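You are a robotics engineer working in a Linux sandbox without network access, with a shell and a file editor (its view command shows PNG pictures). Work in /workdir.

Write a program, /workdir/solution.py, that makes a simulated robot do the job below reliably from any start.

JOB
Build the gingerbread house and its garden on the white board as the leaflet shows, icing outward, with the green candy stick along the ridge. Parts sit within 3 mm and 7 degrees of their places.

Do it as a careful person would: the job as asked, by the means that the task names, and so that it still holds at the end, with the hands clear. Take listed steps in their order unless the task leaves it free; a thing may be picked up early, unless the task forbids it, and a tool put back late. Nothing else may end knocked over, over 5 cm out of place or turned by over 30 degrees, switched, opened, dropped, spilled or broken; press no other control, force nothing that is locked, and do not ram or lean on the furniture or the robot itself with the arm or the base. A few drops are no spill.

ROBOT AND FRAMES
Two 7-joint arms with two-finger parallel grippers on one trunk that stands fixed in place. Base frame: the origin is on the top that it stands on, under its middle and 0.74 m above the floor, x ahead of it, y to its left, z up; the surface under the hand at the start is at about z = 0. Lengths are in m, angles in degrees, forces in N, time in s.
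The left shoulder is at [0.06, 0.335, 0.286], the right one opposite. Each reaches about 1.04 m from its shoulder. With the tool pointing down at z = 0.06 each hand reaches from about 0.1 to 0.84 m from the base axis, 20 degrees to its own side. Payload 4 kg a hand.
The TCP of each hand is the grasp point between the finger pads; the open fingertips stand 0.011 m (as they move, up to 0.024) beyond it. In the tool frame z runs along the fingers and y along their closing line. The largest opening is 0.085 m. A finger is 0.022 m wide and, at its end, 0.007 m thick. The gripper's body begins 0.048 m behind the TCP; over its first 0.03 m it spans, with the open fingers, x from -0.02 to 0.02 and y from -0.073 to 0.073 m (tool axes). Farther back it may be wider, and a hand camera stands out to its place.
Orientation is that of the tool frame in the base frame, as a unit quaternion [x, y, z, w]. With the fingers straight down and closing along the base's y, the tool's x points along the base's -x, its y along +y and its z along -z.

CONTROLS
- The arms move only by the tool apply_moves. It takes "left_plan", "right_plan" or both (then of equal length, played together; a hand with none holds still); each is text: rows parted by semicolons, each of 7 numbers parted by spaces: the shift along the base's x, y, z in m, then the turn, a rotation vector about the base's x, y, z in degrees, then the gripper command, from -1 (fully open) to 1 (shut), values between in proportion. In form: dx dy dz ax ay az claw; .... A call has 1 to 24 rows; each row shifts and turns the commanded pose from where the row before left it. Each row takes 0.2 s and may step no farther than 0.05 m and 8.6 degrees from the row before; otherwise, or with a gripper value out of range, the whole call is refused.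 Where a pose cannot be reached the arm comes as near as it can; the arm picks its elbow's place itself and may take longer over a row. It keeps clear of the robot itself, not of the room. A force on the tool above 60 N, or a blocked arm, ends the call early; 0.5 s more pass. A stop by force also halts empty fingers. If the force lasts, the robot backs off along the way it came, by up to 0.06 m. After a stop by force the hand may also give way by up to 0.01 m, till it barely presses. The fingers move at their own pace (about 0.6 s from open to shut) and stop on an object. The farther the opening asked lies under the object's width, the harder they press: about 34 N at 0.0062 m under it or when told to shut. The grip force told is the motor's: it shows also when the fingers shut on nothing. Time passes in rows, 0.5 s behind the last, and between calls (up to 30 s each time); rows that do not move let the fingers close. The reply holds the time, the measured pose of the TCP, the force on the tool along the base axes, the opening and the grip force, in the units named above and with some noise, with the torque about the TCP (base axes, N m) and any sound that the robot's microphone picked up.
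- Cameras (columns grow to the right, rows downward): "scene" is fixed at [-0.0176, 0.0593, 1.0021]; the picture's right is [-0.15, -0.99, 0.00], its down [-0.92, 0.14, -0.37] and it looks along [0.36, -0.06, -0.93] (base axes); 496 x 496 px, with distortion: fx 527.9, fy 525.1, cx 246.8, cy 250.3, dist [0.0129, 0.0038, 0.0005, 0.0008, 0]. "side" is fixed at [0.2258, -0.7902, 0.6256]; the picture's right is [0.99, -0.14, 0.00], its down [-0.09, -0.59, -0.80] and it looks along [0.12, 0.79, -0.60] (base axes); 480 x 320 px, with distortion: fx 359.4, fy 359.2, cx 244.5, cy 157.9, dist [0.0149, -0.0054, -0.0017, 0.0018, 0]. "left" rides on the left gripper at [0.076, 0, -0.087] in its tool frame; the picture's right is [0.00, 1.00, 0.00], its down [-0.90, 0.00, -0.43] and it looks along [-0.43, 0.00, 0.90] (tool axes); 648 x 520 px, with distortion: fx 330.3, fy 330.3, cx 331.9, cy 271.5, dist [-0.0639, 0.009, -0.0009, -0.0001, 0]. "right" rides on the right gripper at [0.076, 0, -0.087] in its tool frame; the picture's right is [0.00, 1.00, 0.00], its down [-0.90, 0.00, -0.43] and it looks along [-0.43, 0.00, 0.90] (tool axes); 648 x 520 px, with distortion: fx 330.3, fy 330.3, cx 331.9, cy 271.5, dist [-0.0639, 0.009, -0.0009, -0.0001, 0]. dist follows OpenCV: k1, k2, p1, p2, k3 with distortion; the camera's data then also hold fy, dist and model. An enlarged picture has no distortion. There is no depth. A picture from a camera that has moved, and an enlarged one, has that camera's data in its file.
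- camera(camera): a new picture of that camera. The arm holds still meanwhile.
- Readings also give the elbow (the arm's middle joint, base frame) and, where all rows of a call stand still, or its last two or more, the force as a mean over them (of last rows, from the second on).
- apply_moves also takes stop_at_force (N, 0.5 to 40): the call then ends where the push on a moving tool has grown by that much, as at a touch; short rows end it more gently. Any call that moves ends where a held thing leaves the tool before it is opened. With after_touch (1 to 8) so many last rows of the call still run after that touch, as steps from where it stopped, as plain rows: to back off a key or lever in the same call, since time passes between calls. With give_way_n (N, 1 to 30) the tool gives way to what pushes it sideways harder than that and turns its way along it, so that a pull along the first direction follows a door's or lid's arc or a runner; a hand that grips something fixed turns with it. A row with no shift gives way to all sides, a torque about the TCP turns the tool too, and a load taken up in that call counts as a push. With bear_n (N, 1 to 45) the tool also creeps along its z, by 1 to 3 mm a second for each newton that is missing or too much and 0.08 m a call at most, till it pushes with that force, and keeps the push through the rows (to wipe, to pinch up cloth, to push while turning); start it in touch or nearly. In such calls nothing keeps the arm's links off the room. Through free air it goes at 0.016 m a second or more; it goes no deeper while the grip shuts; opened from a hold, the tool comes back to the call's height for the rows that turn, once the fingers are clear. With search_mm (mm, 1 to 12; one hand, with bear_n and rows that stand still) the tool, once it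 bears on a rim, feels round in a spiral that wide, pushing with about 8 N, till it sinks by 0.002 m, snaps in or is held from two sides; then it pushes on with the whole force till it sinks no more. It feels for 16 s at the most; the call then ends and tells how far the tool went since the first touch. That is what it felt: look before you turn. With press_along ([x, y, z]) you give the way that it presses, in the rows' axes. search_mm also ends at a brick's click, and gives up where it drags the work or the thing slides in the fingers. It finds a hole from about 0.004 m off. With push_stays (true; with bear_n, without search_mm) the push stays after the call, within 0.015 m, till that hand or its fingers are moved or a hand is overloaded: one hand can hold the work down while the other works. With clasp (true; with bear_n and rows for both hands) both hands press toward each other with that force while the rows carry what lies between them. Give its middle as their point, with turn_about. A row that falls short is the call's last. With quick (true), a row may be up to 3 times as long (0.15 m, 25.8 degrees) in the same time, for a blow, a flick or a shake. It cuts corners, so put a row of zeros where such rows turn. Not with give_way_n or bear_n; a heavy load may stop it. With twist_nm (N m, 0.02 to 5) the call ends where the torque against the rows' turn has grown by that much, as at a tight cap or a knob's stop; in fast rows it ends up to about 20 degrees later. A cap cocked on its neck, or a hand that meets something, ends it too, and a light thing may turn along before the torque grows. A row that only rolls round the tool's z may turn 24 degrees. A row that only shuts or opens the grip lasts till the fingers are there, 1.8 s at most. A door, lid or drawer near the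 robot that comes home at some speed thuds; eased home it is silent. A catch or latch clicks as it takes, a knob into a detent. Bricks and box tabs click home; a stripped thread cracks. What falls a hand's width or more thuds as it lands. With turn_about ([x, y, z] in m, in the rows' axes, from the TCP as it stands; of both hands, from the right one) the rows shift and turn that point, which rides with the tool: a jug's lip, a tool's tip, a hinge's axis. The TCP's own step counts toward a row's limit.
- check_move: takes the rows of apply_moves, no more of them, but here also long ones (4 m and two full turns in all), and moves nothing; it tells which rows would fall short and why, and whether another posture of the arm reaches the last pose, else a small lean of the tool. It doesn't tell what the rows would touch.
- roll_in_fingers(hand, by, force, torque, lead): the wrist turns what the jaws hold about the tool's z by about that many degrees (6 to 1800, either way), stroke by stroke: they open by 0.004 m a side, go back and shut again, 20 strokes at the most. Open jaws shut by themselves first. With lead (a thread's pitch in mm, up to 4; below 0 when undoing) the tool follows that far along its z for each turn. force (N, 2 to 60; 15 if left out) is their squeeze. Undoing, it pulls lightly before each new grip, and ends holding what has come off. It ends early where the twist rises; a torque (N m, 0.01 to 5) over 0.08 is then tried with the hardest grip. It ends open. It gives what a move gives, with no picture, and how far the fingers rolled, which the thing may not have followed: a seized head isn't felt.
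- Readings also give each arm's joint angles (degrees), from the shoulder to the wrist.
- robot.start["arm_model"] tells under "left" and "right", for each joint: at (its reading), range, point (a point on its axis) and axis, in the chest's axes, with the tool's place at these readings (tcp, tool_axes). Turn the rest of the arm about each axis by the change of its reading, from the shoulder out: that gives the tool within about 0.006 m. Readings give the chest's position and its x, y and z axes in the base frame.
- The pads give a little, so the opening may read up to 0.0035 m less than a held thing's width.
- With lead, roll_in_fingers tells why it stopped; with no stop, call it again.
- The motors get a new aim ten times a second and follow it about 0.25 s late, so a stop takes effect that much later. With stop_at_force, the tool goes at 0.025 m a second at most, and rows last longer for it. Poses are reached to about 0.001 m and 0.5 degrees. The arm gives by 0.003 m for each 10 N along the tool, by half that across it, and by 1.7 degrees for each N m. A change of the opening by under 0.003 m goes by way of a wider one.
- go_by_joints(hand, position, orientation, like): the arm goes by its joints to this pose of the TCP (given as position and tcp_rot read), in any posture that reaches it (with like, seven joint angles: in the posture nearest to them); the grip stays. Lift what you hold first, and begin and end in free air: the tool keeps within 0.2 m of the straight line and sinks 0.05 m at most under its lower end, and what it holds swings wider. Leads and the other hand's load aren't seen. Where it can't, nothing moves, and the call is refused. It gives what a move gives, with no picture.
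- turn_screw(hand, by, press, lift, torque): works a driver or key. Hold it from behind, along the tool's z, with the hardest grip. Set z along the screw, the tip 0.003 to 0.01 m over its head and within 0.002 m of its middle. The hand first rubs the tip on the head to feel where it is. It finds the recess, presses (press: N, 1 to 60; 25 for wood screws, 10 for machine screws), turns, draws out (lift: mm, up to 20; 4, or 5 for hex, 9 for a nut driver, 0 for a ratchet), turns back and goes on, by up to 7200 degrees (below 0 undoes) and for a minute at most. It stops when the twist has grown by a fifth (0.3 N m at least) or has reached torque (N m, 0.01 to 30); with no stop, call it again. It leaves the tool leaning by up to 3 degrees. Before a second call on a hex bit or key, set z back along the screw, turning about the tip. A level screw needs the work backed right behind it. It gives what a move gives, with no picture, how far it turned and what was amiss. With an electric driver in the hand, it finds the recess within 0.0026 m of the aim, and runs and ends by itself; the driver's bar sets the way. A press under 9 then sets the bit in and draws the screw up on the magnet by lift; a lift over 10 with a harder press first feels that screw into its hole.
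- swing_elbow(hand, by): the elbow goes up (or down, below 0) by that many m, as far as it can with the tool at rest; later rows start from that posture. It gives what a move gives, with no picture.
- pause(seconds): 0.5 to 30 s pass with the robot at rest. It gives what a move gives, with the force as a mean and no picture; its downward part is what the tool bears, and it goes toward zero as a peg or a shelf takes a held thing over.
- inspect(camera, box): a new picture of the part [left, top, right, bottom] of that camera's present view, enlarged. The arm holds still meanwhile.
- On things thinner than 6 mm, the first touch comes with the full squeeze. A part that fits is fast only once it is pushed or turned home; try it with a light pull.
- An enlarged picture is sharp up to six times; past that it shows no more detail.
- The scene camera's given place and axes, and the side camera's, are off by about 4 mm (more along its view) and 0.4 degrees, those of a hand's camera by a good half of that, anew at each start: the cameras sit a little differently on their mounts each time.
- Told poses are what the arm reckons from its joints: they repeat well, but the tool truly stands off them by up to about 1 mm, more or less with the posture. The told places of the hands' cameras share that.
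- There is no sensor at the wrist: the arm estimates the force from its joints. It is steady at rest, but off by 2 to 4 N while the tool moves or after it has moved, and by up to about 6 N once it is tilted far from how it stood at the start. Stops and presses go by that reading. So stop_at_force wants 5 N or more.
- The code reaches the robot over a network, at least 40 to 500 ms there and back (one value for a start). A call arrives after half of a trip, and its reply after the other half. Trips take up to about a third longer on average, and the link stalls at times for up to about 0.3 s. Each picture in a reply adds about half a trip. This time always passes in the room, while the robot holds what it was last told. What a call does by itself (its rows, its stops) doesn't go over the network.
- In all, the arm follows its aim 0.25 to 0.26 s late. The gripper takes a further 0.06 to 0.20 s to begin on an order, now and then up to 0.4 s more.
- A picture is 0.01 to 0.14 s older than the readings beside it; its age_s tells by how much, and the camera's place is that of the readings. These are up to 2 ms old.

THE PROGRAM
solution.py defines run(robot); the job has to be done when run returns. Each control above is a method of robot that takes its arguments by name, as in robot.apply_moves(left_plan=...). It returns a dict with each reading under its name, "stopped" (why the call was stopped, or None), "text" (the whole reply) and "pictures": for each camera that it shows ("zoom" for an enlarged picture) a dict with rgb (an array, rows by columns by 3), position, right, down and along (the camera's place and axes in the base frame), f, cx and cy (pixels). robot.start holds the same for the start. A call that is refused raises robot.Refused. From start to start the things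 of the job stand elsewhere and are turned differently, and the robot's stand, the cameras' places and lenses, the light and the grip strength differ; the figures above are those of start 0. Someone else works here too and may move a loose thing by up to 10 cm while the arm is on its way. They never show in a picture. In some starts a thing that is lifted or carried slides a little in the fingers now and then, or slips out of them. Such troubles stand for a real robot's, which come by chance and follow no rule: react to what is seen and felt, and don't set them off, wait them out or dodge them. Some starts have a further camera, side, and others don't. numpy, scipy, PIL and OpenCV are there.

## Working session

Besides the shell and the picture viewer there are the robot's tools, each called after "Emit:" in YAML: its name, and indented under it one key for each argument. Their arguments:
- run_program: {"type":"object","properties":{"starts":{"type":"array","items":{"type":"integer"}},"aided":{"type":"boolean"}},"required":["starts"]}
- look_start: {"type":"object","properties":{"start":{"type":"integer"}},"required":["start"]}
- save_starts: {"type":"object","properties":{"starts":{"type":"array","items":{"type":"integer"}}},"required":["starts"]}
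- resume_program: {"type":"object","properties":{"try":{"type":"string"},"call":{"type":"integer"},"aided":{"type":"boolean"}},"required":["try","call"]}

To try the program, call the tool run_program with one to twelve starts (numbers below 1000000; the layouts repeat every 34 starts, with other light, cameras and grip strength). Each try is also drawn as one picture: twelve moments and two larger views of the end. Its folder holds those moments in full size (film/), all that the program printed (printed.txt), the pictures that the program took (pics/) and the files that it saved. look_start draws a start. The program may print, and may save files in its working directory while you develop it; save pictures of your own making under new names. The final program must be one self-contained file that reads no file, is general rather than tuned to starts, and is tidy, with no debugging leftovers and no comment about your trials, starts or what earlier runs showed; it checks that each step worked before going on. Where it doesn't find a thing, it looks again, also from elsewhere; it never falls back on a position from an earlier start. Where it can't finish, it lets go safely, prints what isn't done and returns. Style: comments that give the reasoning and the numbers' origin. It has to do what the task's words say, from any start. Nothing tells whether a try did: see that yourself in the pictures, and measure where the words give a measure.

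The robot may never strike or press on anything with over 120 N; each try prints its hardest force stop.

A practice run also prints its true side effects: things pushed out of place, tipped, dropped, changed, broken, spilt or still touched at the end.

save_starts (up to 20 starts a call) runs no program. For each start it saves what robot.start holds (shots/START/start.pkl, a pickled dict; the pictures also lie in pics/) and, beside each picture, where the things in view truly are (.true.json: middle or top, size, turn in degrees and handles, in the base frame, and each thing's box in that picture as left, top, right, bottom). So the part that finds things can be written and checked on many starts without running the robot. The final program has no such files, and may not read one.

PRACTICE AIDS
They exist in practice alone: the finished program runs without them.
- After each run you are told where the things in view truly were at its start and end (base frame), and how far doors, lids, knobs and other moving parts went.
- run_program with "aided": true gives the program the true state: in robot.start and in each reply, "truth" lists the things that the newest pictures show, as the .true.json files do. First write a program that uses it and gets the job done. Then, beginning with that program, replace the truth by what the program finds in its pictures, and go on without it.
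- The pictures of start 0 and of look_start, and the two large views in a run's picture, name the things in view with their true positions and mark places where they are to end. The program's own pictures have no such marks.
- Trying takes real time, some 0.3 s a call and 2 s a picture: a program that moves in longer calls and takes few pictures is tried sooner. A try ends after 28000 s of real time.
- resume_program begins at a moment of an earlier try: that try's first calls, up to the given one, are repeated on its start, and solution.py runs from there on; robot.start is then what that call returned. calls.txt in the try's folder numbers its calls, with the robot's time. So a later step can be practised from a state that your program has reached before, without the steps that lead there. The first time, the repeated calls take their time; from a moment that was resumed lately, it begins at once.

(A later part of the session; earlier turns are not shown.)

View /workdir/m.png

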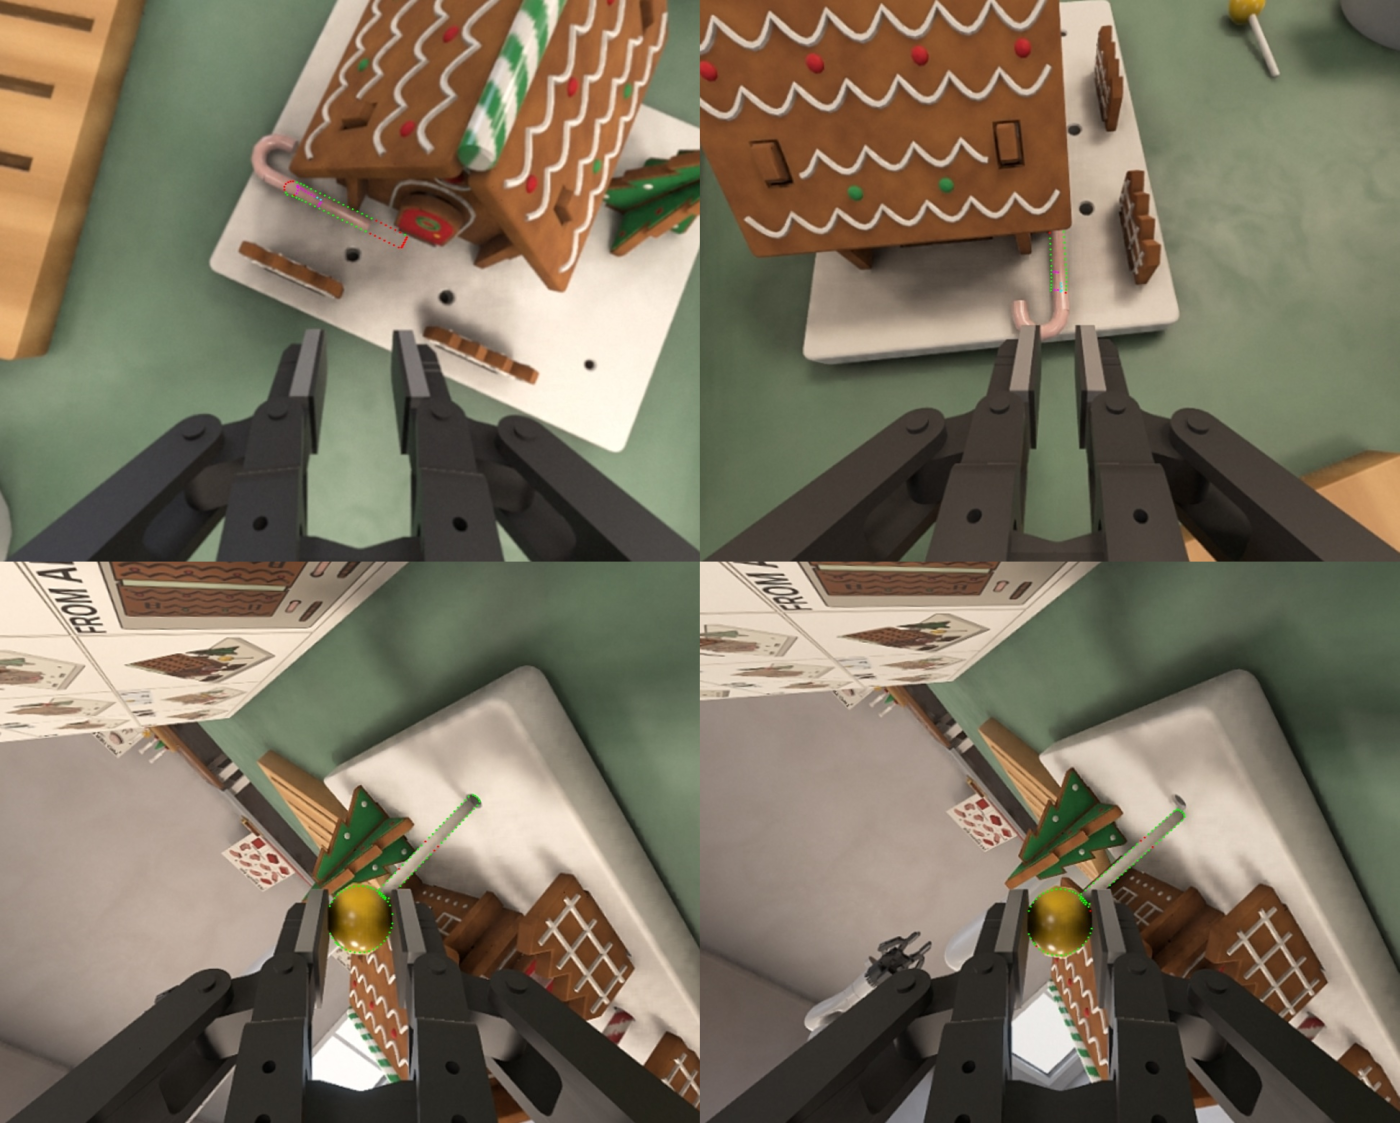

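```bash
cd /workdir && wc -l src/*.py && cp -r src bak/src_10 && cat src/h_plan.py
```

```text
    88 src/a_math.py
   225 src/b_shapes.py
    82 src/c_kin.py
   246 src/d_vision.py
   116 src/e_room.py
   180 src/f_search.py
   176 src/g_kit.py
   440 src/h_plan.py
   228 src/i_hands.py
   317 src/j_survey.py
   423 src/k_job.py
  2521 total
# ---------------------------------------------------------------- planning

HANDS_APART = 12
BACK = 60  # the fingers come in, and leave, straight along their own axis over this distance


class Arm:
    """What is known of one arm: its model, its last readings and what it holds."""

    def __init__(self, name, start):
        chest = pose(np.array(start["chest axes"]).T, 1000 * np.array(start["chest position"]))
        self.name, self.chain, self.load = name, Chain(start["arm_model"][name], chest), None
        self.mount_error, self.bias, self.pictures = np.eye(4), np.zeros(3), 0
        self.claw, self.held_width, self.held_grip = -1.0, 0.0, 0.0
        self.read(start)
        x, y, z = self.chain.shoulder
        self.column = [span((x, y, 0), (x, y, z), 50), span((x, y, z), (x, y, z), 68)]
        # Parked, the hand hangs on the far side of its shoulder, above everything on the table.
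        out = flat(x, y, 100 * np.sign(y)) @ shift(280, 0, 450)
        postures, _ = self.chain.postures(np.array([out @ turn(z=a) @ DOWN for a in range(0, 360, 10)]), (0,))
        self.parked = postures[np.abs(postures[:, [0, 2, 4, 6]]).sum(1).argmin()]

    def read(self, reply):
        def value(key):
            return np.array(reply[f"{self.name}_{key}"], float)
        self.T = pose(Rotation.from_quat(value("tcp_rot")).as_matrix(), 1000 * value("position") + self.bias)
        self.q, self.width, self.force = value("joint angles"), 1000 * float(value("gripper_width")), value("ft_force")
        self.grip = float(value("grasp_force"))

    def follow(self, camera):
        """The told TCP and the told camera can disagree by 2 mm. All is measured by the camera, so that counts."""
        tool, self.pictures = camera @ inv(HAND_CAMERA), self.pictures + 1
        self.bias += (tool - self.T)[:3, 3] / min(self.pictures, 4)
        self.T = tool

    def body(self, q, width, load=None):
        """The solids of the gripper, its load and the two long links, and their poses in each posture."""
        T, points, axes = self.chain.forward(q)
        hand = gripper_boxes(width) + (load.boxes(load.local) if load else [])
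        links = [span((0, -20, -self.chain.upper + 170), (0, 20, 0), 60), span((0, -12, 0), (0, 12, self.chain.fore), 55)]
        solids = Solids(hand + links)
        elbows = np.tile(np.eye(4), (len(T), 2, 1, 1))
        along = unit(np.diff(points[:, [1, 3, 5]], axis=1))
        hinge = np.broadcast_to(axes[:, 3:4], along.shape)
        elbows[..., :3, :] = np.stack([np.cross(hinge, along), hinge, along, np.broadcast_to(points[:, 3:4], along.shape)], 3)
        return solids, np.concatenate([T[:, None] @ solids.T[:-2], elbows @ solids.T[-2:]], 1)

    def boxes(self, q, margin=20):
        """The arm as the other one has to see it; the robot itself keeps some 20 mm between the two."""
        solids, frames = self.body(q, self.width, self.load)
        return list(zip(frames[0], solids.half, solids.radius + margin))

    def spheres(self):
        """Balls along the arm, to tell where it hides the table from a camera."""
        points = self.chain.forward(self.q)[1][0]
        joints = [points[1] * (1, 1, 0), points[1], points[3], points[5], apply(self.T, vec(0, 0, -40))]
        return [(centre, 62) for a, b in zip(joints, joints[1:]) for centre in np.linspace(a, b, 14)]

    def gaps(self, q, fixed, width, load=None):
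        solids, frames = self.body(q, width, load)
        return solids.gaps(frames, fixed)

    def easiest(self, tools, count):
        """Up to count postures for each of the tool poses, with the number of the pose that each reaches."""
        q, index = self.chain.postures(tools)
        order = np.lexsort((self.strain(q), index))
        order = order[np.arange(len(order)) - np.searchsorted(index[order], index[order]) < count]
        q, fine = self.chain.refine(q[order], tools[index[order]])
        fine &= self.chain.slack(q) > 5
        return q[fine], index[order][fine]

    def strain(self, q):
        """A cost for postures near a joint's limit, with the wrist straight or behind the post, or the elbow low."""
        _, points, _ = self.chain.forward(q)
        hinge = unit(np.cross(points[:, 3] - points[:, 1], points[:, 5] - points[:, 1]))
        twisted = (np.abs(q[:, [0, 2, 4]]).max(1) - 110).clip(0) / 30 + (60 - points[:, 5, 0]).clip(0) / 100
        return ((20 - self.chain.slack(q)).clip(0) ** 2 / 100 + (25 - np.abs(q[:, 5])).clip(0) / 12
                + hinge[:, 2] ** 2 + twisted)


def travel(a, b):
    """A cost for going from posture a to posture b."""
    return (np.abs(a - b) * (1, 1, 1, 1, 1, 1, 0.5)).max(-1) / 250


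class Stop:
    """One arm at one pose T of a part, with its postures before and after. There it takes the part,
    offers it to the other arm, or leaves it at a seat: in the pose place on the seat's base, by this release."""

    def __init__(self, task, arm, grasp, T, cost, before, after, seat=None):
        self.task, self.arm, self.grasp, self.T, self.seat = task, arm, grasp, T, seat
        self.place = self.release = None
        self.cost, self.before, self.after = cost, before, after


def joined(picks, plans):
    """Puts each pick before the best of the plans that begin with the same arm and grasp.

    A plan is a cost and a list of stops. The result is sorted, the cheapest first.
    """
    groups, found = {}, []
    for cost, stops in plans:
        groups.setdefault((stops[0].arm, stops[0].grasp), []).append((cost, stops[0].before, stops))
    groups = {key: [np.array(column) for column in list(zip(*group))[:2]] + [group] for key, group in groups.items()}
    for pick in picks:
        if (pick.arm, pick.grasp) in groups:
            costs, befores, group = groups[pick.arm, pick.grasp]
            costs = costs + travel(pick.after, befores) + pick.cost + pick.grasp.cost + travel(pick.arm.q, pick.before)
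            found.append((costs.min(), [pick] + group[costs.argmin()][2]))
    return sorted(found, key=lambda plan: plan[0])


class Room:
    """The two arms, the things on the table and the parts of the kit."""

    def __init__(self, start):
        self.arms = [Arm(name, start) for name in HANDS]
        self.things, self.parts = {}, []
        # What the hands' cameras see of the robot behind the things.
        self.backdrop = Shape().tube([(-15, 0), (-110, 680)], 25, "room").block((-70, -27, 0), (73, 27, 105), "room")
        for arm in self.arms:
            self.backdrop.tube([(0, 0), (0, 330)], 48, "room", shift(*arm.chain.shoulder[:2]))
        self.backdrop.finish()
        # Until the things on the table are found, they could be anywhere; the leaflet is the highest.
        self.unknown = [span((-200, -900, 0), (1100, 900, 270))]
        self.setbacks = []  # tool poses at which an arm has failed; they are liked less from then on

    def other(self, arm):
        return self.arms[arm is self.arms[0]]

    def on(self, base):
        return [part for part in self.parts if part.base is base]

    def known(self):
        return list(self.things.values()) + [part for part in self.parts if not part.lost]

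    def furniture(self, *without):
        things = [t for t in self.known() if t not in without and t.base not in self.arms]
        robot = POST + self.arms[0].column + self.arms[1].column
        return [TABLE] + robot + self.unknown + [box for thing in things for box in thing.boxes()]

    def frame(self, seat):
        return self.things[seat.base].T if seat.base else np.eye(4)

    def way_out(self, seat):
        """The straight step that frees a part from this seat, or from wherever it lies."""
        return -(seat.depth + HOVER) * self.frame(seat)[:3, :3] @ seat.way if seat else vec(0, 0, HOVER + 5)

    def stops(self, task, part, poses, choices, seat):
        """All ways to take a part from these poses, or to leave it there, with one of these grasps."""
        fixed, found = Solids(self.furniture(part)), []
        outs = [shift(*d) for d in np.linspace(0, self.way_out(seat), 4)]
        backs = [shift(z=-d) for d in (0, 6, 15, 30, BACK)]
        pairs = list(itertools.product(choices, poses))
        tools = np.array([T @ grasp.T for grasp, T in pairs])
        gaps = np.empty(len(pairs))
        for width in {grasp.width for grasp in choices}:
            these = np.flatnonzero([grasp.width == width for grasp, _ in pairs])
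            opening = pairs[these[0]][0].opening(task == "take")
            # The open fingers end where the shut ones will, and come back as they shut.
            sweeps = ((width, outs @ tools[these, None]), (opening, tools[these, None] @ backs))
            each = [(Solids(gripper_boxes(w)), T.reshape(-1, 1, 4, 4)) for w, T in sweeps]
            gaps[these] = np.hstack([s.gaps(T @ s.T, fixed, 7.0).reshape(len(these), -1) for s, T in each]).min(1)
        free = np.flatnonzero(gaps > 0.5)
        for arm in self.arms if len(free) else ():
            q, index = arm.easiest(tools[free], 3)
            index = free[index]
            (out, fine_out), (back, fine_back) = (arm.chain.refine(q, T, 5) for T in
                                                  (outs[-1] @ tools[index], tools[index] @ backs[-1]))
            ends = (back, q, out)
            costs = np.max([arm.strain(e) for e in ends], 0) + (4 - gaps[index]).clip(0) ** 2 / 12 + (7 - gaps[index]) / 8
            fine = fine_out & fine_back & (np.min([arm.chain.slack(e) for e in ends], 0) > 5) & (costs < 5)
            # The gripper was tried above; here it is the links' turn, and the other arm's.
            others = Solids(self.other(arm).boxes(self.other(arm).parked))
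            for e in ends:
                if fine.any():
                    solids, frames = arm.body(e[fine], 20)
                    links = Solids(list(zip(solids.T, solids.half, solids.radius))[-2:])
                    fine[fine] = np.minimum(links.gaps(frames[:, -2:], fixed), solids.gaps(frames, others)) > 0
            for T in (T for who, T in self.setbacks if who is arm):
                costs += 2 * (np.abs((tools[index] - T)[:, :3] * (100, 100, 100, 1)).max((1, 2)) < 15)
            before, after = (back, out) if task == "take" else (out, back)
            found += [Stop(task, arm, *pairs[index[k]], costs[k], before[k], after[k], seat) for k in np.flatnonzero(fine)]
        return found

    def picks(self, part, T, choices, seat):
        poses = [T]
        if part.kind in ROUND:
            poses = spun(T, 12) if abs(T[2, 2]) > 0.7 else [level(T) @ turn(z=roll) for roll in (0, 20, -20)]
        return self.stops("take", part, poses, choices, seat)

    def placings(self, part, seat, poses, choices):
        """Plans that consist of leaving the held part at the seat."""
        found = []
        for k, release in enumerate(seat.releases):
            over = self.frame(seat) @ release
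            for stop in self.stops("leave", part, [over @ T for T in poses], choices, seat):
                stop.release, stop.place = release, inv(over) @ stop.T
                found.append((stop.cost + 1.5 * k, [stop]))
        return found

    def free_spots(self, part):
        """A spot of the table before each arm that is well clear of everything."""
        spots = np.array([shift(x, y, 0) for x, y, _ in grid(range(150, 520, 40), range(-520, 521, 40), [0])])
        room = Solids([span((0, 0, 0), (0, 0, 100))]).gaps(spots @ shift(z=50), Solids(self.furniture(part)[1:]), 150.0)
        return [spots[np.argmax(room - np.linalg.norm(spots[:, :2, 3] - (300, y), axis=1) / 4)] for y in (200, -200)]

    def spare_seats(self, part):
        """Where a part can wait to be taken anew: in a free opening or, if it is candy, on the table."""
        seats = openings_for(part.kind)
        for spot in self.free_spots(part) if part.kind in LYING else ():
            poses = [T @ lying for T in spun(spot, 8) for lying in LYING[part.kind]]
            seats.append(Seat("the table", part.kind, poses, 0, releases=[shift(z=2)], base=None))
        own = Solids(part.boxes(np.eye(4)))
        for seat in seats:
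            others = Solids(self.furniture(part, self.things.get(seat.base))[1:])
            seat.poses = [T for T in seat.poses if own.gaps(self.frame(seat) @ T @ own.T, others)[0] > 8]
        return [seat for seat in seats if seat.poses]

    def openings_near(self, part, centre):
        """The seats, with their poses, in which the part would stand near this point."""
        seats = [seat for seats in STEPS for seat in seats if seat.kind == part.kind] + openings_for(part.kind)
        return [(seat, T) for seat in seats for T in seat.poses[:1 if part.kind in ROUND and seat.hole else None]
                if np.linalg.norm(apply(self.frame(seat) @ T, part.shape.middle) - centre) < 40]

    def regrasps(self, part, plans, choices):
        """Plans that leave the held part at a spare seat, from where one of the given plans takes it on."""
        found, needed = [], list({stops[0].grasp: None for _, stops in plans})
        for seat in self.spare_seats(part) if plans else ():
            for T in seat.poses[:1] if part.kind in ROUND and seat.base else seat.poses:
                for rest, stops in joined(self.picks(part, self.frame(seat) @ T, needed, seat), plans)[:1]:
                    poses = seat.poses if part.kind in ROUND and seat.base else [T]
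                    rest += 3 if seat.base == "board" else 1
                    found += [(cost + rest, first + stops) for cost, first in self.placings(part, seat, poses, choices)]
        return found

    def handovers(self, part, giver, grasp, plans):
        """Plans in which the other hand takes the part out of this one, in free air before the robot."""
        taker, found = self.other(giver), []
        plans = [plan for plan in plans if plan[1][0].arm is taker]
        best = {}
        for cost, stops in plans:
            best[stops[0].grasp] = min(best.get(stops[0].grasp, np.inf), cost + stops[0].grasp.cost)
        giving = Solids([(grasp.T @ T, half, radius) for T, half, radius in gripper_boxes(grasp.opening(False))])
        fixed = Solids(self.furniture(part))
        for second in sorted(best, key=best.get):
            taking = Solids(gripper_boxes(second.opening(True)))
            ways = np.array([second.T @ shift(z=-d) for d in (0, 20, BACK)])
            if taking.gaps(ways[:, None] @ taking.T, giving).min() < HANDS_APART:
                continue
            # Each wrist is on its own arm's side; the pair can still turn about the line between the two.
            across = unit(second.T[:3, 2] - grasp.T[:3, 2]) * np.sign(giver.chain.shoulder[1])
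            ahead = unit(np.cross(across, vec(0.3, 0.5, 0.8)))
            pair = inv(pose(np.c_[ahead, across, np.cross(ahead, across)], part.shape.middle))
            poses = np.array([flat(x, 0, yaw, 320) @ turn(y=pitch) @ pair
                              for x, yaw, pitch in grid((300, 400), (0, 30, -30), range(0, 360, 30))])
            (gives, i), (takes, j) = giver.easiest(poses @ grasp.T, 1), taker.easiest(poses @ second.T, 1)
            both, i, j = np.intersect1d(i, j, return_indices=True)
            gives, takes, poses = gives[i], takes[j], poses[both]
            backs, fine = taker.chain.refine(takes, poses @ ways[-1], 5)
            costs = giver.strain(gives) + np.maximum(taker.strain(takes), taker.strain(backs)) + 1
            for k in np.argsort(costs)[:6]:
                solids, frames = giver.body(gives[k], grasp.width)
                obstacles = Solids(self.furniture(part) + list(zip(frames[0], solids.half, solids.radius)))
                if (fine[k] and solids.gaps(frames, fixed)[0] > 25
                        and taker.gaps(np.array([takes[k], backs[k]]), obstacles, second.width).min() > HANDS_APART):
                    offer = Stop("offer", giver, grasp, poses[k], 0, gives[k], gives[k])
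                    take = Stop("take", taker, second, poses[k], costs[k], backs[k], takes[k])
                    found += [(cost, [offer] + stops) for cost, stops in joined([take], plans)]
                    break
            if len(found) == 3:
                break
        return found

    def plans(self, part, seat):
        """Ever longer plans that bring the part to the seat, as lists with the cheapest first."""
        choices = GRASPS[part.kind]
        if part.base in self.arms:
            arm, held = part.base, Grasp(inv(part.local), part.base.held_width, 0)
            starts, first = [Stop("hold", arm, held, part.T, 0, arm.q, arm.q)], [held]
        else:
            starts = self.picks(part, part.T, choices, part.seat)
            first = list({stop.grasp: None for stop in starts})
        if not starts:
            return
        yield joined(starts, self.placings(part, seat, seat.poses, first))
        ends = self.placings(part, seat, seat.poses, choices)
        yield joined(starts, self.regrasps(part, ends, first))
        ends += self.regrasps(part, ends, choices)
        best = {(s.arm, s.grasp): None for s in sorted(starts, key=lambda s: s.cost + s.grasp.cost)}
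        handovers = filter(None, (self.handovers(part, arm, grasp, ends) for arm, grasp in best))
        yield joined(starts, sum(itertools.islice(handovers, 6), []))
        yield joined(starts, self.regrasps(part, ends, first))

    def passable(self, part, stops):
        """Whether there are free ways from each stop to the next."""
        postures, offer = {arm: arm.q for arm in self.arms}, None
        for stop in stops:
            arm, other = stop.arm, self.other(stop.arm)
            boxes = self.furniture(part) + other.boxes(offer.after if offer else other.parked)
            try:
                if stop.task == "take":
                    self.route(arm, postures[arm], stop.before, stop.grasp.opening(True), None, boxes + part.boxes(stop.T))
                elif stop.task != "hold":
                    self.route(arm, postures[arm], stop.before, stop.grasp.width, Thing(part.kind, inv(stop.grasp.T)), boxes)
            except Failed:
                return False
            postures, offer = {arm: stop.after, other: other.parked}, stop if stop.task == "offer" else None
        return True

    def choose(self, parts, seat):
        """The best plan for filling the seat with one of these parts: its cost, the part and the stops.

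        A longer plan is only looked for while the shorter ones are awkward.
        """
        options, searches = [], [(part, self.plans(part, seat)) for part in parts]
        for limit in (4, 7, 10, np.inf):
            options += [(cost, part, stops) for part, search in searches for cost, stops in next(search, [])[:5]]
            options.sort(key=lambda option: option[0])
            while options and options[0][0] < limit:
                if self.passable(*options[0][1:]):
                    return options[0]
                options.pop(0)
        raise NoWay("no arm can take it to its place")

    def order(self, seats):
        """The seats of one step, each with the parts to choose from.

        Of two like parts, the first one can be in the way of the second, so all four ways are tried.
        """
        pairs = [(seat, [part for part in self.parts if part.kind == seat.kind]) for seat in seats]
        if len(pairs[0][1]) != 2 or any(part.done or part.lost for part in pairs[0][1]) or len(seats) < 2:
            return pairs
        options = []
        for two_seats, parts in itertools.product(*(itertools.permutations(two) for two in (seats[:2], pairs[0][1]))):
            before = parts[0].local, parts[0].base
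            try:
                cost = self.choose(parts[:1], two_seats[0])[0]
                parts[0].local, parts[0].base = two_seats[0].poses[0], self.things["board"]
                options.append((cost + self.choose(parts[1:], two_seats[1])[0], two_seats, parts))
            except Failed:
                pass
            parts[0].local, parts[0].base = before
        if options:
            _, two_seats, parts = min(options, key=lambda option: option[0])
            pairs[:2] = (two_seats[0], parts[:1]), (two_seats[1], parts)
        return pairs

    def route(self, arm, start, goal, width, load, boxes):
        """Postures to pass, in straight lines of the joints, on a way from start to goal between the boxes."""
        fixed, ends = Solids(boxes), np.array([start, goal])
        tools = arm.chain.forward(ends)[0]
        end_gaps = arm.gaps(ends, fixed, width, load)

        def free(a, b):
            q = np.linspace(a, b, int(np.abs(a - b).max() / 1.5) + 3)
            # 20 mm of room on the way; less close to an end that has less itself.
            distances = np.linalg.norm(arm.chain.forward(q)[0][:, None, :3, 3] - tools[:, :3, 3], axis=2)
            needed = np.minimum((end_gaps - 1 + 0.1 * distances).min(1), 20)
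            return (arm.gaps(q, fixed, width, load) >= needed).all()

        lifts = [shift(z=z) @ shift(*(-back * T[:3, 2])) @ T for T in tools
                 for z, back in ((50, 0), (110, 0), (180, 0), (0, 60), (80, 60))]
        q, good = arm.chain.refine(np.repeat(ends, 5, 0), np.array(lifts), 8)
        nodes, random = np.vstack([ends, q[good & (arm.chain.slack(q) > 3)]]), np.random.default_rng(0)
        blocked, passed = set(), set()
        for spread in (0, 20, 40, 60, 90):
            if spread:
                more = ends[0] + random.random((60, 1)) * (ends[1] - ends[0]) + random.normal(0, spread, (60, 7)) * 0.6
                more = more[(arm.chain.slack(more) > 5) & (arm.chain.forward(more)[0][:, 2, 3] < 550)]
                nodes = np.vstack([nodes, more[arm.gaps(more, fixed, width, load) > 20]]) if len(more) else nodes
            lengths = np.abs(nodes[:, None] - nodes).max(2) + np.linalg.norm(nodes[:, None] - nodes, axis=2) + 10
            for edge in blocked:
                lengths[edge] = lengths[edge[::-1]] = 0
            for _ in range(150):
                before = dijkstra(lengths, indices=1, return_predecessors=True)[1]
                if before[0] < 0:
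                    break
                path = [0]
                while path[-1] != 1:
                    path.append(before[path[-1]])
                for edge in zip(path, path[1:]):
                    if edge not in passed and not free(*nodes[list(edge)]):
                        blocked.add(edge)
                        lengths[edge] = lengths[edge[::-1]] = 0
                        break
                    passed.add(edge)
                else:
                    return nodes[path]
        raise NoWay(f"no free way for the {arm.name} arm")

    def viewpoints(self, arm, points, distance, tilts, liking=None, without=()):
        """Postures from which the hand's camera sees the points past its fingers, with their costs, the best first.

        liking rates the directions of sight from 0 to 1.
        """
        target, other = points.mean(0), self.other(arm)
        back = shift(*-(HAND_CAMERA[:3, 3] + distance * unit(vec(-0.25, 0, 1))))
        tools = np.array([flat(*target[:2], yaw, target[2]) @ turn(y=tilt) @ DOWN @ back
                          for yaw in range(0, 360, 20) for tilt in tilts])
        eyes, posture = (tools @ HAND_CAMERA)[:, :3, 3], other.q if other.load else other.parked
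        # The lines of sight end a little short, so that a thing doesn't hide its own points.
        starts, ends = np.repeat(eyes, len(points), 0), np.tile(points, (len(eyes), 1))
        solids = Solids(self.furniture(*without) + other.boxes(posture, 0))
        hidden = solids.crossed(starts, ends + (300 if self.unknown else 12) * unit(starts - ends))
        merits = (1 - hidden.reshape(len(eyes), -1).mean(1)) * (liking(unit(target - eyes)) if liking else 1)
        q, index = arm.easiest(tools, 2)
        if not len(q):
            return []
        fine = arm.gaps(q, Solids(self.furniture() + other.boxes(posture)), 60, arm.load) > 25
        costs = arm.strain(q) + travel(arm.q, q) + 6 * (1 - merits[index])
        return [(costs[k], q[k]) for k in np.argsort(costs) if fine[k]]

    def showings(self, arm, camera):
        """Postures in which a fixed camera sees the arm's load and the back of one finger, the best first."""
        eye, tools, other = camera.T[:3, 3], [], self.other(arm)
        for point in grid((250, 350, 450), range(-200, 301, 100), (330, 420)):
            x, y, z = unit(eye - point)
            yaw, rise = np.degrees((np.arctan2(y, x), np.arcsin(z)))
            tools += [flat(*point[:2], yaw + swing - 90, point[2]) @ turn(x=rise - 28) @ turn(y=lean) @ DOWN @ turn(z=flip)
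                      for swing, lean, flip in grid((0, 25, -25), (0, 25, -25), (0, 180))]
        points = np.vstack([apply(arm.load.local, arm.load.shape.corners[::9]), (0, 0, finger_tip(arm.width))])
        tools = np.array([T for T in tools if camera.inside(camera.project(apply(T, points)), 20).all()])
        q, index = arm.easiest(tools, 1)
        fine = arm.gaps(q, Solids(self.furniture() + other.boxes(other.parked)), arm.width, arm.load) > 25
        q, index = q[fine], index[fine]
        solids, frames = arm.body(q, arm.width)
        costs, things = arm.strain(q) + travel(arm.q, q), Solids(self.furniture()[1:])
        for k, T in enumerate(tools[index]):
            # Nothing should hide the load, and the plain table should be behind it.
            body, shown = Solids([box for box in zip(frames[k], solids.half, solids.radius) if box[2] > 1]), apply(T, points)
            costs[k] += 8 * body.crossed(np.tile(eye, (len(points), 1)), shown).mean()
            costs[k] += 3 * things.crossed(shown, camera.on_level(camera.project(shown), 0)).mean()
        return q[np.argsort(costs)]


def level(T):
    """The same lying round part, rolled about its axis so that its x points upward."""
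    y = unit(np.cross(T[:3, 2], (0, 0, 1)))
    return pose(np.c_[np.cross(y, T[:3, 2]), y, T[:3, 2]], T[:3, 3])
```

```bash
cd /workdir && cat src/j_survey.py
```

```text
# ---------------------------------------------------------------- finding the things

def standing(thing, spread):
    """A thing on the table, for fit: it may be off by spread mm. The arm errs by 0.5 mm and 0.1 degrees."""
    return thing, thing.local, (spread, spread, 0.6, 0.1, 0.1, spread / 4)


def adrift(part, distance, angle):
    """A part that may be off in any direction."""
    return part, part.local @ shift(*part.shape.middle), (distance,) * 3 + (angle,) * 3


def resting(part, distance, angle):
    """A part that lies on something: it may be off along that, but not into it."""
    return part, shift(*apply(part.local, part.shape.middle)), (distance, distance, 0.4, 0.5, 0.5, angle)


def slotted(part):
    """A part in a slot or hole: 0.5 mm of play lets it shift and lean a little."""
    if part.kind in LYING and abs(part.T[2, 2]) < 0.7:  # nothing holds the stick lengthwise on the ridge
        return part, part.local @ shift(*part.shape.middle), (0.5, 0.5, 2.0, 0.5, 0.5, 0)
    if part.kind in LYING:
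        return part, part.local, (0.4, 0.4, 0.2, 2.0, 2.0, 8.0 * (part.kind == "cane"))
    return part, part.local, (0.4, 0.4, 0.5 if part.kind == "roof" else 0.1, 1.0, 0.1, 0.5)


def rooted(part):
    """The pose of candy in a hole, with its foot at the bottom of that; the pictures only show its top well."""
    foot = part.seat.poses[0][:3, 3]
    lean = np.cross(part.local[:3, 2], unit(apply(part.local, vec(0, 0, 65)) - foot))
    return pose((turn(*np.degrees(lean)) @ part.local)[:3, :3], foot)


def gripped(part, distance, angle):
    """A part between the pads: it can slide along them and turn about their closing line. Held by its
    narrow or round sides, it can also rock."""
    closing, rocking = np.abs(part.local[1, :3]), 3.0 if part.base.held_width > 20 else 0.15
    return (part, pose(part.local[:3, :3], (0, 0, 15)),
            np.r_[0.15 + distance * (1 - closing), rocking + angle * closing])


def outline_points(thing):
    """A dozen points on a thing, to tell how much of it is in sight."""
    corners = thing.shape.corners
    return apply(thing.T, corners[np.linspace(0, len(corners) - 1, 12).astype(int)])


def settled(part, T, heights):
    """The pose in which the part lies flat at one of these heights, if that is what T was measured as; else T."""
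    T, middle = level(T) if part.kind in ROUND and abs(T[2, 2]) < 0.7 else T, shift(*part.shape.middle)
    for lying, height in itertools.product(LYING.get(part.kind, FLAT), heights):
        ground = T @ inv(lying)
        rest = flat(*ground[:2, 3], yaw_of(ground), height) @ lying
        if near(rest @ middle, T @ middle, 3, 6):
            return rest
    return T


OBLIQUE = (-45, -30, -15, 45, 60, 75)  # tilts of the hand that give a view from 30 to 60 degrees off the vertical


class Survey(Hands):

    def search(self, view):
        pole = [(vec(-15 - 0.14 * z, 0, z), 70 if z < 120 else 25) for z in range(40, 700, 15)]
        return Search(view, pole + [s for arm in self.room.arms if arm is not view.arm for s in arm.spheres()])

    def spot(self, search, thing, last=None):
        """Puts the thing where it fits the picture best, and tells how well; 1 is enough to be sure of it.

        If its last pose is given, it is looked for within the 10 cm by which someone may have moved it.
        """
        leaflet, found = thing.kind == "leaflet", [(0.0, thing.T)]

        def allowed(places):
            yaw = np.radians(places[:, 2])
            normals = np.c_[0.866 * np.sin(yaw), -0.866 * np.cos(yaw), np.full(len(yaw), 0.5)]
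            seen = (unit(search.view.T[:3, 3] - places * (1, 1, 0)) * normals).sum(1) > (0.45 if leaflet else -1)
            if last is None:
                return seen
            return seen & (np.linalg.norm(places[:, :2] - last[:2, 3], axis=1) < 140) & (np.cos(yaw - np.radians(yaw_of(last))) > 0.3)

        for score, place in search.best(probes_for(thing, self.room.on(thing)), 30 if leaflet else 20, 5, allowed):
            thing.put(flat(*place, REST_HEIGHT[thing.kind]))
            support = self.fit([search.view], [standing(thing, 20)], (5, 5, 3, 2, 1)).support()[0]
            found.append((score + 0.5 * support if leaflet else (score + 2 * support) / 2.3, thing.T))
        merit, T = max(found, key=lambda item: item[0])
        thing.put(T)
        return merit

    def overviews(self, distance):
        """Pictures of the table, for as long as more are wanted: the scene camera's, then the hands' from above."""
        for arm in sorted(self.room.arms, key=lambda arm: arm.T[2, 3]):
            if arm.T[2, 3] < 220 and self.reaches(arm, [arm.T, shift(z=70) @ arm.T]):
                self.slide(arm, shift(z=70) @ arm.T)
            self.park(arm)
        yield self.look("scene")
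        for x, y in ((420, 0), (300, 350), (300, -350), (120, 150), (120, -150)):
            try:
                yield self.visit(self.room.arms, vec((x, y, 0)), distance, without=self.room.known())
            except NoWay as trouble:
                print(trouble)

    def find_furniture(self):
        room, away = self.room, flat(5000, 0, 0)
        for kind in ("board", "large rack", "small rack", "leaflet"):
            room.things[kind] = thing = Thing(kind, away)
            room.parts += [Thing(part, T, thing, rack_seat(kind, part, T)) for part, T in RACK_PLACES.get(kind, [])]
        best = {thing: (0.0, away) for thing in room.things.values()}
        for view in self.overviews(560):
            search = self.search(view)
            for thing in sorted(best, key=lambda thing: best[thing][0] < 1):
                if best[thing][0] < 1:
                    best[thing] = max(best[thing], (self.spot(search, thing), thing.T), key=lambda item: item[0])
                    thing.put(best[thing][1])
                    print("found", thing.kind, round(best[thing][0], 2), thing.T[:2, 3].round(), round(yaw_of(thing.T)))
                if best[thing][0] >= 1:
                    search.cover([thing] + room.on(thing))
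            if min(merit for merit, _ in best.values()) >= 1:
                return
        for thing, (merit, _) in best.items():
            if merit < 0.6:
                raise Failed(f"the {thing.kind} can't be found")

    def examine(self, arms, base):
        """Measures the board or a rack from close above. From afar, it looks much the same from both ends."""
        for _ in range(3):
            view, tries = self.visit(arms, base.T[None, :3, 3], 300, without=self.room.parts), []
            for T in spun(base.T, 2):
                base.put(T)
                tries.append((self.fit([view], [standing(base, 10)], (8, 5, 3) + FINE).support()[0], base.T))
            print("examine", base.kind, [round(m, 2) for m, _ in tries])
            support, T = max(tries, key=lambda item: item[0])
            base.put(T)
            if support > 0.65:
                return view
            self.spot(self.search(view), base)
        raise Failed(f"the {base.kind} can't be made out")

    def survey(self):
        room = self.room
        rise = {arm: max(380 - arm.T[2, 3], 0) for arm in room.arms}
        plans = [self.plan(arm, [shift(z=z) @ arm.T for z in np.linspace(0, rise[arm], 6)]) for arm in room.arms]
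        self.call("apply_moves", **plans[0], **plans[1])
        self.find_furniture()
        room.unknown = []

        # Each hand looks at the board and at the nearer rack, which also tells how its camera sits.
        board, racks = room.things["board"], [room.things["large rack"], room.things["small rack"]]
        if sum(np.linalg.norm(a.chain.shoulder - r.T[:3, 3]) - np.linalg.norm(a.chain.shoulder - o.T[:3, 3])
               for a, r, o in zip(room.arms, racks, racks[::-1])) > 0:
            racks.reverse()
        for arm, rack in zip(room.arms, racks):
            views = [self.examine([arm], base) for base in (board, rack)]
            # A hand's camera sits about 2 mm and 0.25 degrees off its told place.
            fit = self.fit(views, [standing(board, 5), standing(rack, 5)], (5, 3) + FINE, views, (2, 2, 2, 0.3, 0.3, 0.3))
            arm.mount_error = small(fit.x[-6:])
            print("calibrated", arm.name, fit.x[-6:].round(2), np.round([fit.of[board][0], fit.of[rack][0]], 2))
        # What the hands have measured shows the scene camera's error, which is twice that.
        loose = [standing(base, 1) for base in [board] + racks] + [standing(room.things["leaflet"], 15)]
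        told = self.scene.T
        fit = self.fit([self.scene], loose, (8, 5, 3, 2, 1), [self.scene], (5, 5, 8, 0.5, 0.5, 0.5))
        self.scene_error = self.scene.T @ inv(told)
        print("scene", fit.x[-6:].round(1), [round(fit.of[t][0], 2) for t in room.things.values()], fit.x[[0, 1, 6, 7, 12, 13, 18, 19]].round(1))
        lollipop = Thing("lollipop", np.eye(4))
        lollipop.lose()
        room.parts.append(lollipop)
        self.find_lollipop(lollipop, next(self.overviews(0)))

    def look_over(self):
        """Clears the scene camera's view, and finds again whatever of the board, racks and leaflet was moved."""
        search, strays = self.search(next(self.overviews(0))), []
        for thing in self.room.things.values():
            old = thing.T
            staying = self.fit([search.view], [standing(thing, 4)], COARSE[1:-1]).support()[0]
            self.spot(search, thing, old)
            support = self.fit([search.view], [standing(thing, 1)], COARSE[2:-1]).support()[0]
            print("over", thing.kind, round(staying, 2), round(support, 2), np.round(apart(old, thing.T)))
            if support > staying - 0.03 and not near(old, thing.T, *((25, 8) if thing.kind == "leaflet" else (9, 3))):
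                strays.append(thing)
            else:
                thing.put(old)
        for thing in strays:
            if thing.kind != "leaflet":
                view = self.visit(self.room.arms, thing.T[None, :3, 3], 300, without=self.room.parts)
                self.refit([view], standing(thing, 8), 0.6, COARSE)

    def locate(self, base, view, bare=False):
        """Measures the board or a rack anew in a hand's view; the arms' errors differ by 3 mm between postures.

        The parts on it help to find it, but lean a little; its openings are best measured bare.
        """
        if self.refit([view], standing(base, 3), 0.7, COARSE) < 0.7:
            raise Failed(f"the {base.kind} isn't where it was")
        if bare:
            self.refit([view], standing(base, 1), 0.7, FINE[1:], bare=True)

    def align(self, view, base):
        """Corrects the view's pose by the board or rack in it, so that it can be used together with others."""
        before = base.local
        self.refit([view], (base, before, (2.5, 2.5, 2, 0.3, 0.3, 0.6)), 0.6, COARSE)
        correction, base.local = before @ inv(base.local), before
        view.T, view.tool = correction @ view.T, correction @ view.tool
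        return view

    def find_lollipop(self, part, view):
        """Finds the yellow head, on the table or on a rack, and then the white stick that leaves it."""
        search = self.search(view)
        for pixel, area in search.blobs("yellow")[:3]:
            base = next((t for t in self.room.things.values() if t.kind != "leaflet" and
                         (np.abs(apply(inv(t.T), view.on_level(pixel, t.T[2, 3] + 13))[:2]) < t.shape.corners.max(0)[:2]).all()), None)
            head = view.on_level(pixel, 13 + (base.T[2, 3] if base else 0))
            if not 0.1 < area / (np.pi * (13 * view.f / apply(inv(view.T), head)[2]) ** 2) < 1.6:
                continue
            if view.f / apply(inv(view.T), head)[2] < 1:
                return self.find_lollipop(part, self.closer(view, head, 110))
            poses = [shift(*head) @ turn(z=yaw) @ turn(y=-tilt) @ shift(z=-67)
                     for tilt in (81, 180) for yaw in range(0, 360, 3)]
            stick = grid([0], [0], range(2, 50, 3))
            along = np.array([apply(T, stick) for T in poses])
            sideways = unit(np.cross(along[:, -1] - along[:, 0], along[:, 0] - view.T[:3, 3]))[:, None]
            light = [np.log(view.colours(view.project(along + d * sideways))[..., 2] + 8) for d in (0, -6, 6)]
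            ridge = (light[0] - np.maximum(light[1], light[2])).clip(-0.1, 0.3).mean(1)
            part.put(poses[ridge.argmax()])
            fit = self.fit([view], [(part, shift(*head), (3, 3, 1, 2, 2, 3))], (3, 1.5, 0.8, 0.5))
            print("lollipop", head.round(), ridge.max().round(2), part.T[:3, 2].round(2), fit.x.round(1), np.round(fit.of[part], 2))
            if fit.of[part][0] > 0.5:
                part.lost = False
                return True
        return False

    def strays(self, view):
        room = self.room
        bodies = [(thing.shape, thing.T) for thing in room.known()] + [(room.backdrop, np.eye(4))]
        if view.arm:
            bodies += [(shape(view.width), view.tool) for shape in (finger_pads, finger_bodies)]
        return Strays(self.search(view), bodies)

    def two_views(self, centre, distance, base):
        """Pictures of a spot from above and from some 45 degrees off that."""
        points, tilts = centre + grid((-15, 15), (-15, 15), (5,)), OBLIQUE + (0, 15, 30)
        first = self.visit(self.room.arms, points, distance, tilts, liking=lambda sight: -sight[:, 2] ** 3)
        way = unit(centre - first.T[:3, 3])
        second = self.visit(self.room.arms, points, distance, tilts,
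                            liking=lambda sight: (4 - 4 * sight @ way).clip(0, 1) * (-1.4 * sight[:, 2]).clip(0, 1))
        return [self.align(view, base) for view in (first, second)]

    def face_up(self, part, view):
        """A large plate has the same outline from both sides; the icing tells which one is seen."""
        middle = part.shape.middle
        points = apply(part.T, middle + grid(np.linspace(-0.5, 0.5, 25), [0], np.linspace(-0.4, 0.4, 25)) * 2 * middle[2])
        logs = np.log(view.colours(view.project(points)[None])[0] + 8)
        brown = logs[:, 0] - logs[:, 2]
        iced = (brown < 0.6 * np.percentile(brown, 70)).mean() > 0.03
        if iced != (apply(inv(part.T), view.T[:3, 3])[1] < 0):
            part.local = part.local @ turn(z=180)

    def make_out(self, part, centre):
        """Measures a lost part near centre, and tells whether it is there."""
        room, last, middle = self.room, part.T, shift(*part.shape.middle)
        base = min((t for t in room.things.values() if t.kind != "leaflet"), key=lambda t: np.linalg.norm(t.T[:3, 3] - centre))
        views = self.two_views(centre, 170 + part.shape.radius, base)

        # It may stand in an opening, where hardly any bare ground shows behind it; else its silhouette tells its pose.
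        places = room.openings_near(part, centre)
        poses = [room.frame(seat) @ T for seat, T in places]
        for T in silhouettes([self.strays(view) for view in views], part.shape, centre)[1]:
            if not any(near(T @ middle, other @ middle, 3, 8) for other in poses):
                poses += spun(T, 2 if part.kind == "door" else 1)
        tries, part.lost = [], False
        for k, T in enumerate(poses):
            part.put(T)
            self.fit(views, [adrift(part, 3, 6)], COARSE[:3])
            fit = self.fit(views, [adrift(part, 1, 2)], FINE[1:])
            share, length = fit.of[part]
            tries.append((share * min(length / (3 * part.shape.radius), 1) + 0.03 * (k < len(places)), part.T))
        support, T = max(tries, key=lambda item: item[0])
        print(" made out", part.kind, np.round([s for s, _ in tries], 2), T[:3, 3].round(), T[2, :3].round(2))
        if support < 0.75:
            part.put(last)
            part.lose()
            return False

        over = (np.abs(apply(inv(base.T) @ T, part.shape.middle)[:2]) < base.shape.corners.max(0)[:2] + 20).all()
        part.put(settled(part, T, (0, base.T[2, 3])), base if over else None)
        if part.kind in ("wall", "door gable", "window gable", "roof"):
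            self.face_up(part, max(views, key=lambda view: abs(unit(apply(inv(T @ middle), view.T[:3, 3]))[1])))
        for seat, place in sorted(places, key=lambda item: apart(room.frame(item[0]) @ item[1], part.T)[1] // 20):
            local = inv(room.frame(seat)) @ part.T
            error = (local - place)[:3, 3]
            if (np.linalg.norm(np.cross(error, seat.way)) < 3 and -3 < -error @ seat.way < seat.depth
                    and local[:3, 2] @ place[:3, 2] > 0.98):
                part.local = place if part.kind not in LYING and near(local, place, 2, 5) else local
                part.base, part.seat = room.things[seat.base], seat
                break
        return True

    def find(self, part):
        """Looks for a lost part: around its last place, in the openings there, and then all over the table."""
        last, tried = apply(part.T, part.shape.middle), []
        nearby = self.closer(self.scene, last * (1, 1, 0), 250)
        for view in itertools.chain([nearby], self.overviews(450)):
            strays = self.strays(view)
            places = sorted(strays.places(part.shape), key=lambda place: np.linalg.norm(place - last))[:6]
            rated = [(silhouettes([strays], part.shape, place)[0][0] + np.linalg.norm(place - last) / 500, place) for place in places]
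            if view is nearby and self.room.openings_near(part, last):
                rated.append((1.2, last))
            print(" strays", [(round(m, 1), p.round()) for m, p in rated])
            for misfit, place in sorted(rated, key=lambda item: item[0])[:3]:
                if misfit < 3 and all(np.linalg.norm(place - other) > 25 for other in tried):
                    tried.append(place)
                    try:
                        if self.make_out(part, place):
                            return
                    except NoWay as trouble:
                        print(f"looking for the {part.kind}: {trouble}")
        raise NoWay("it can't be found")
```

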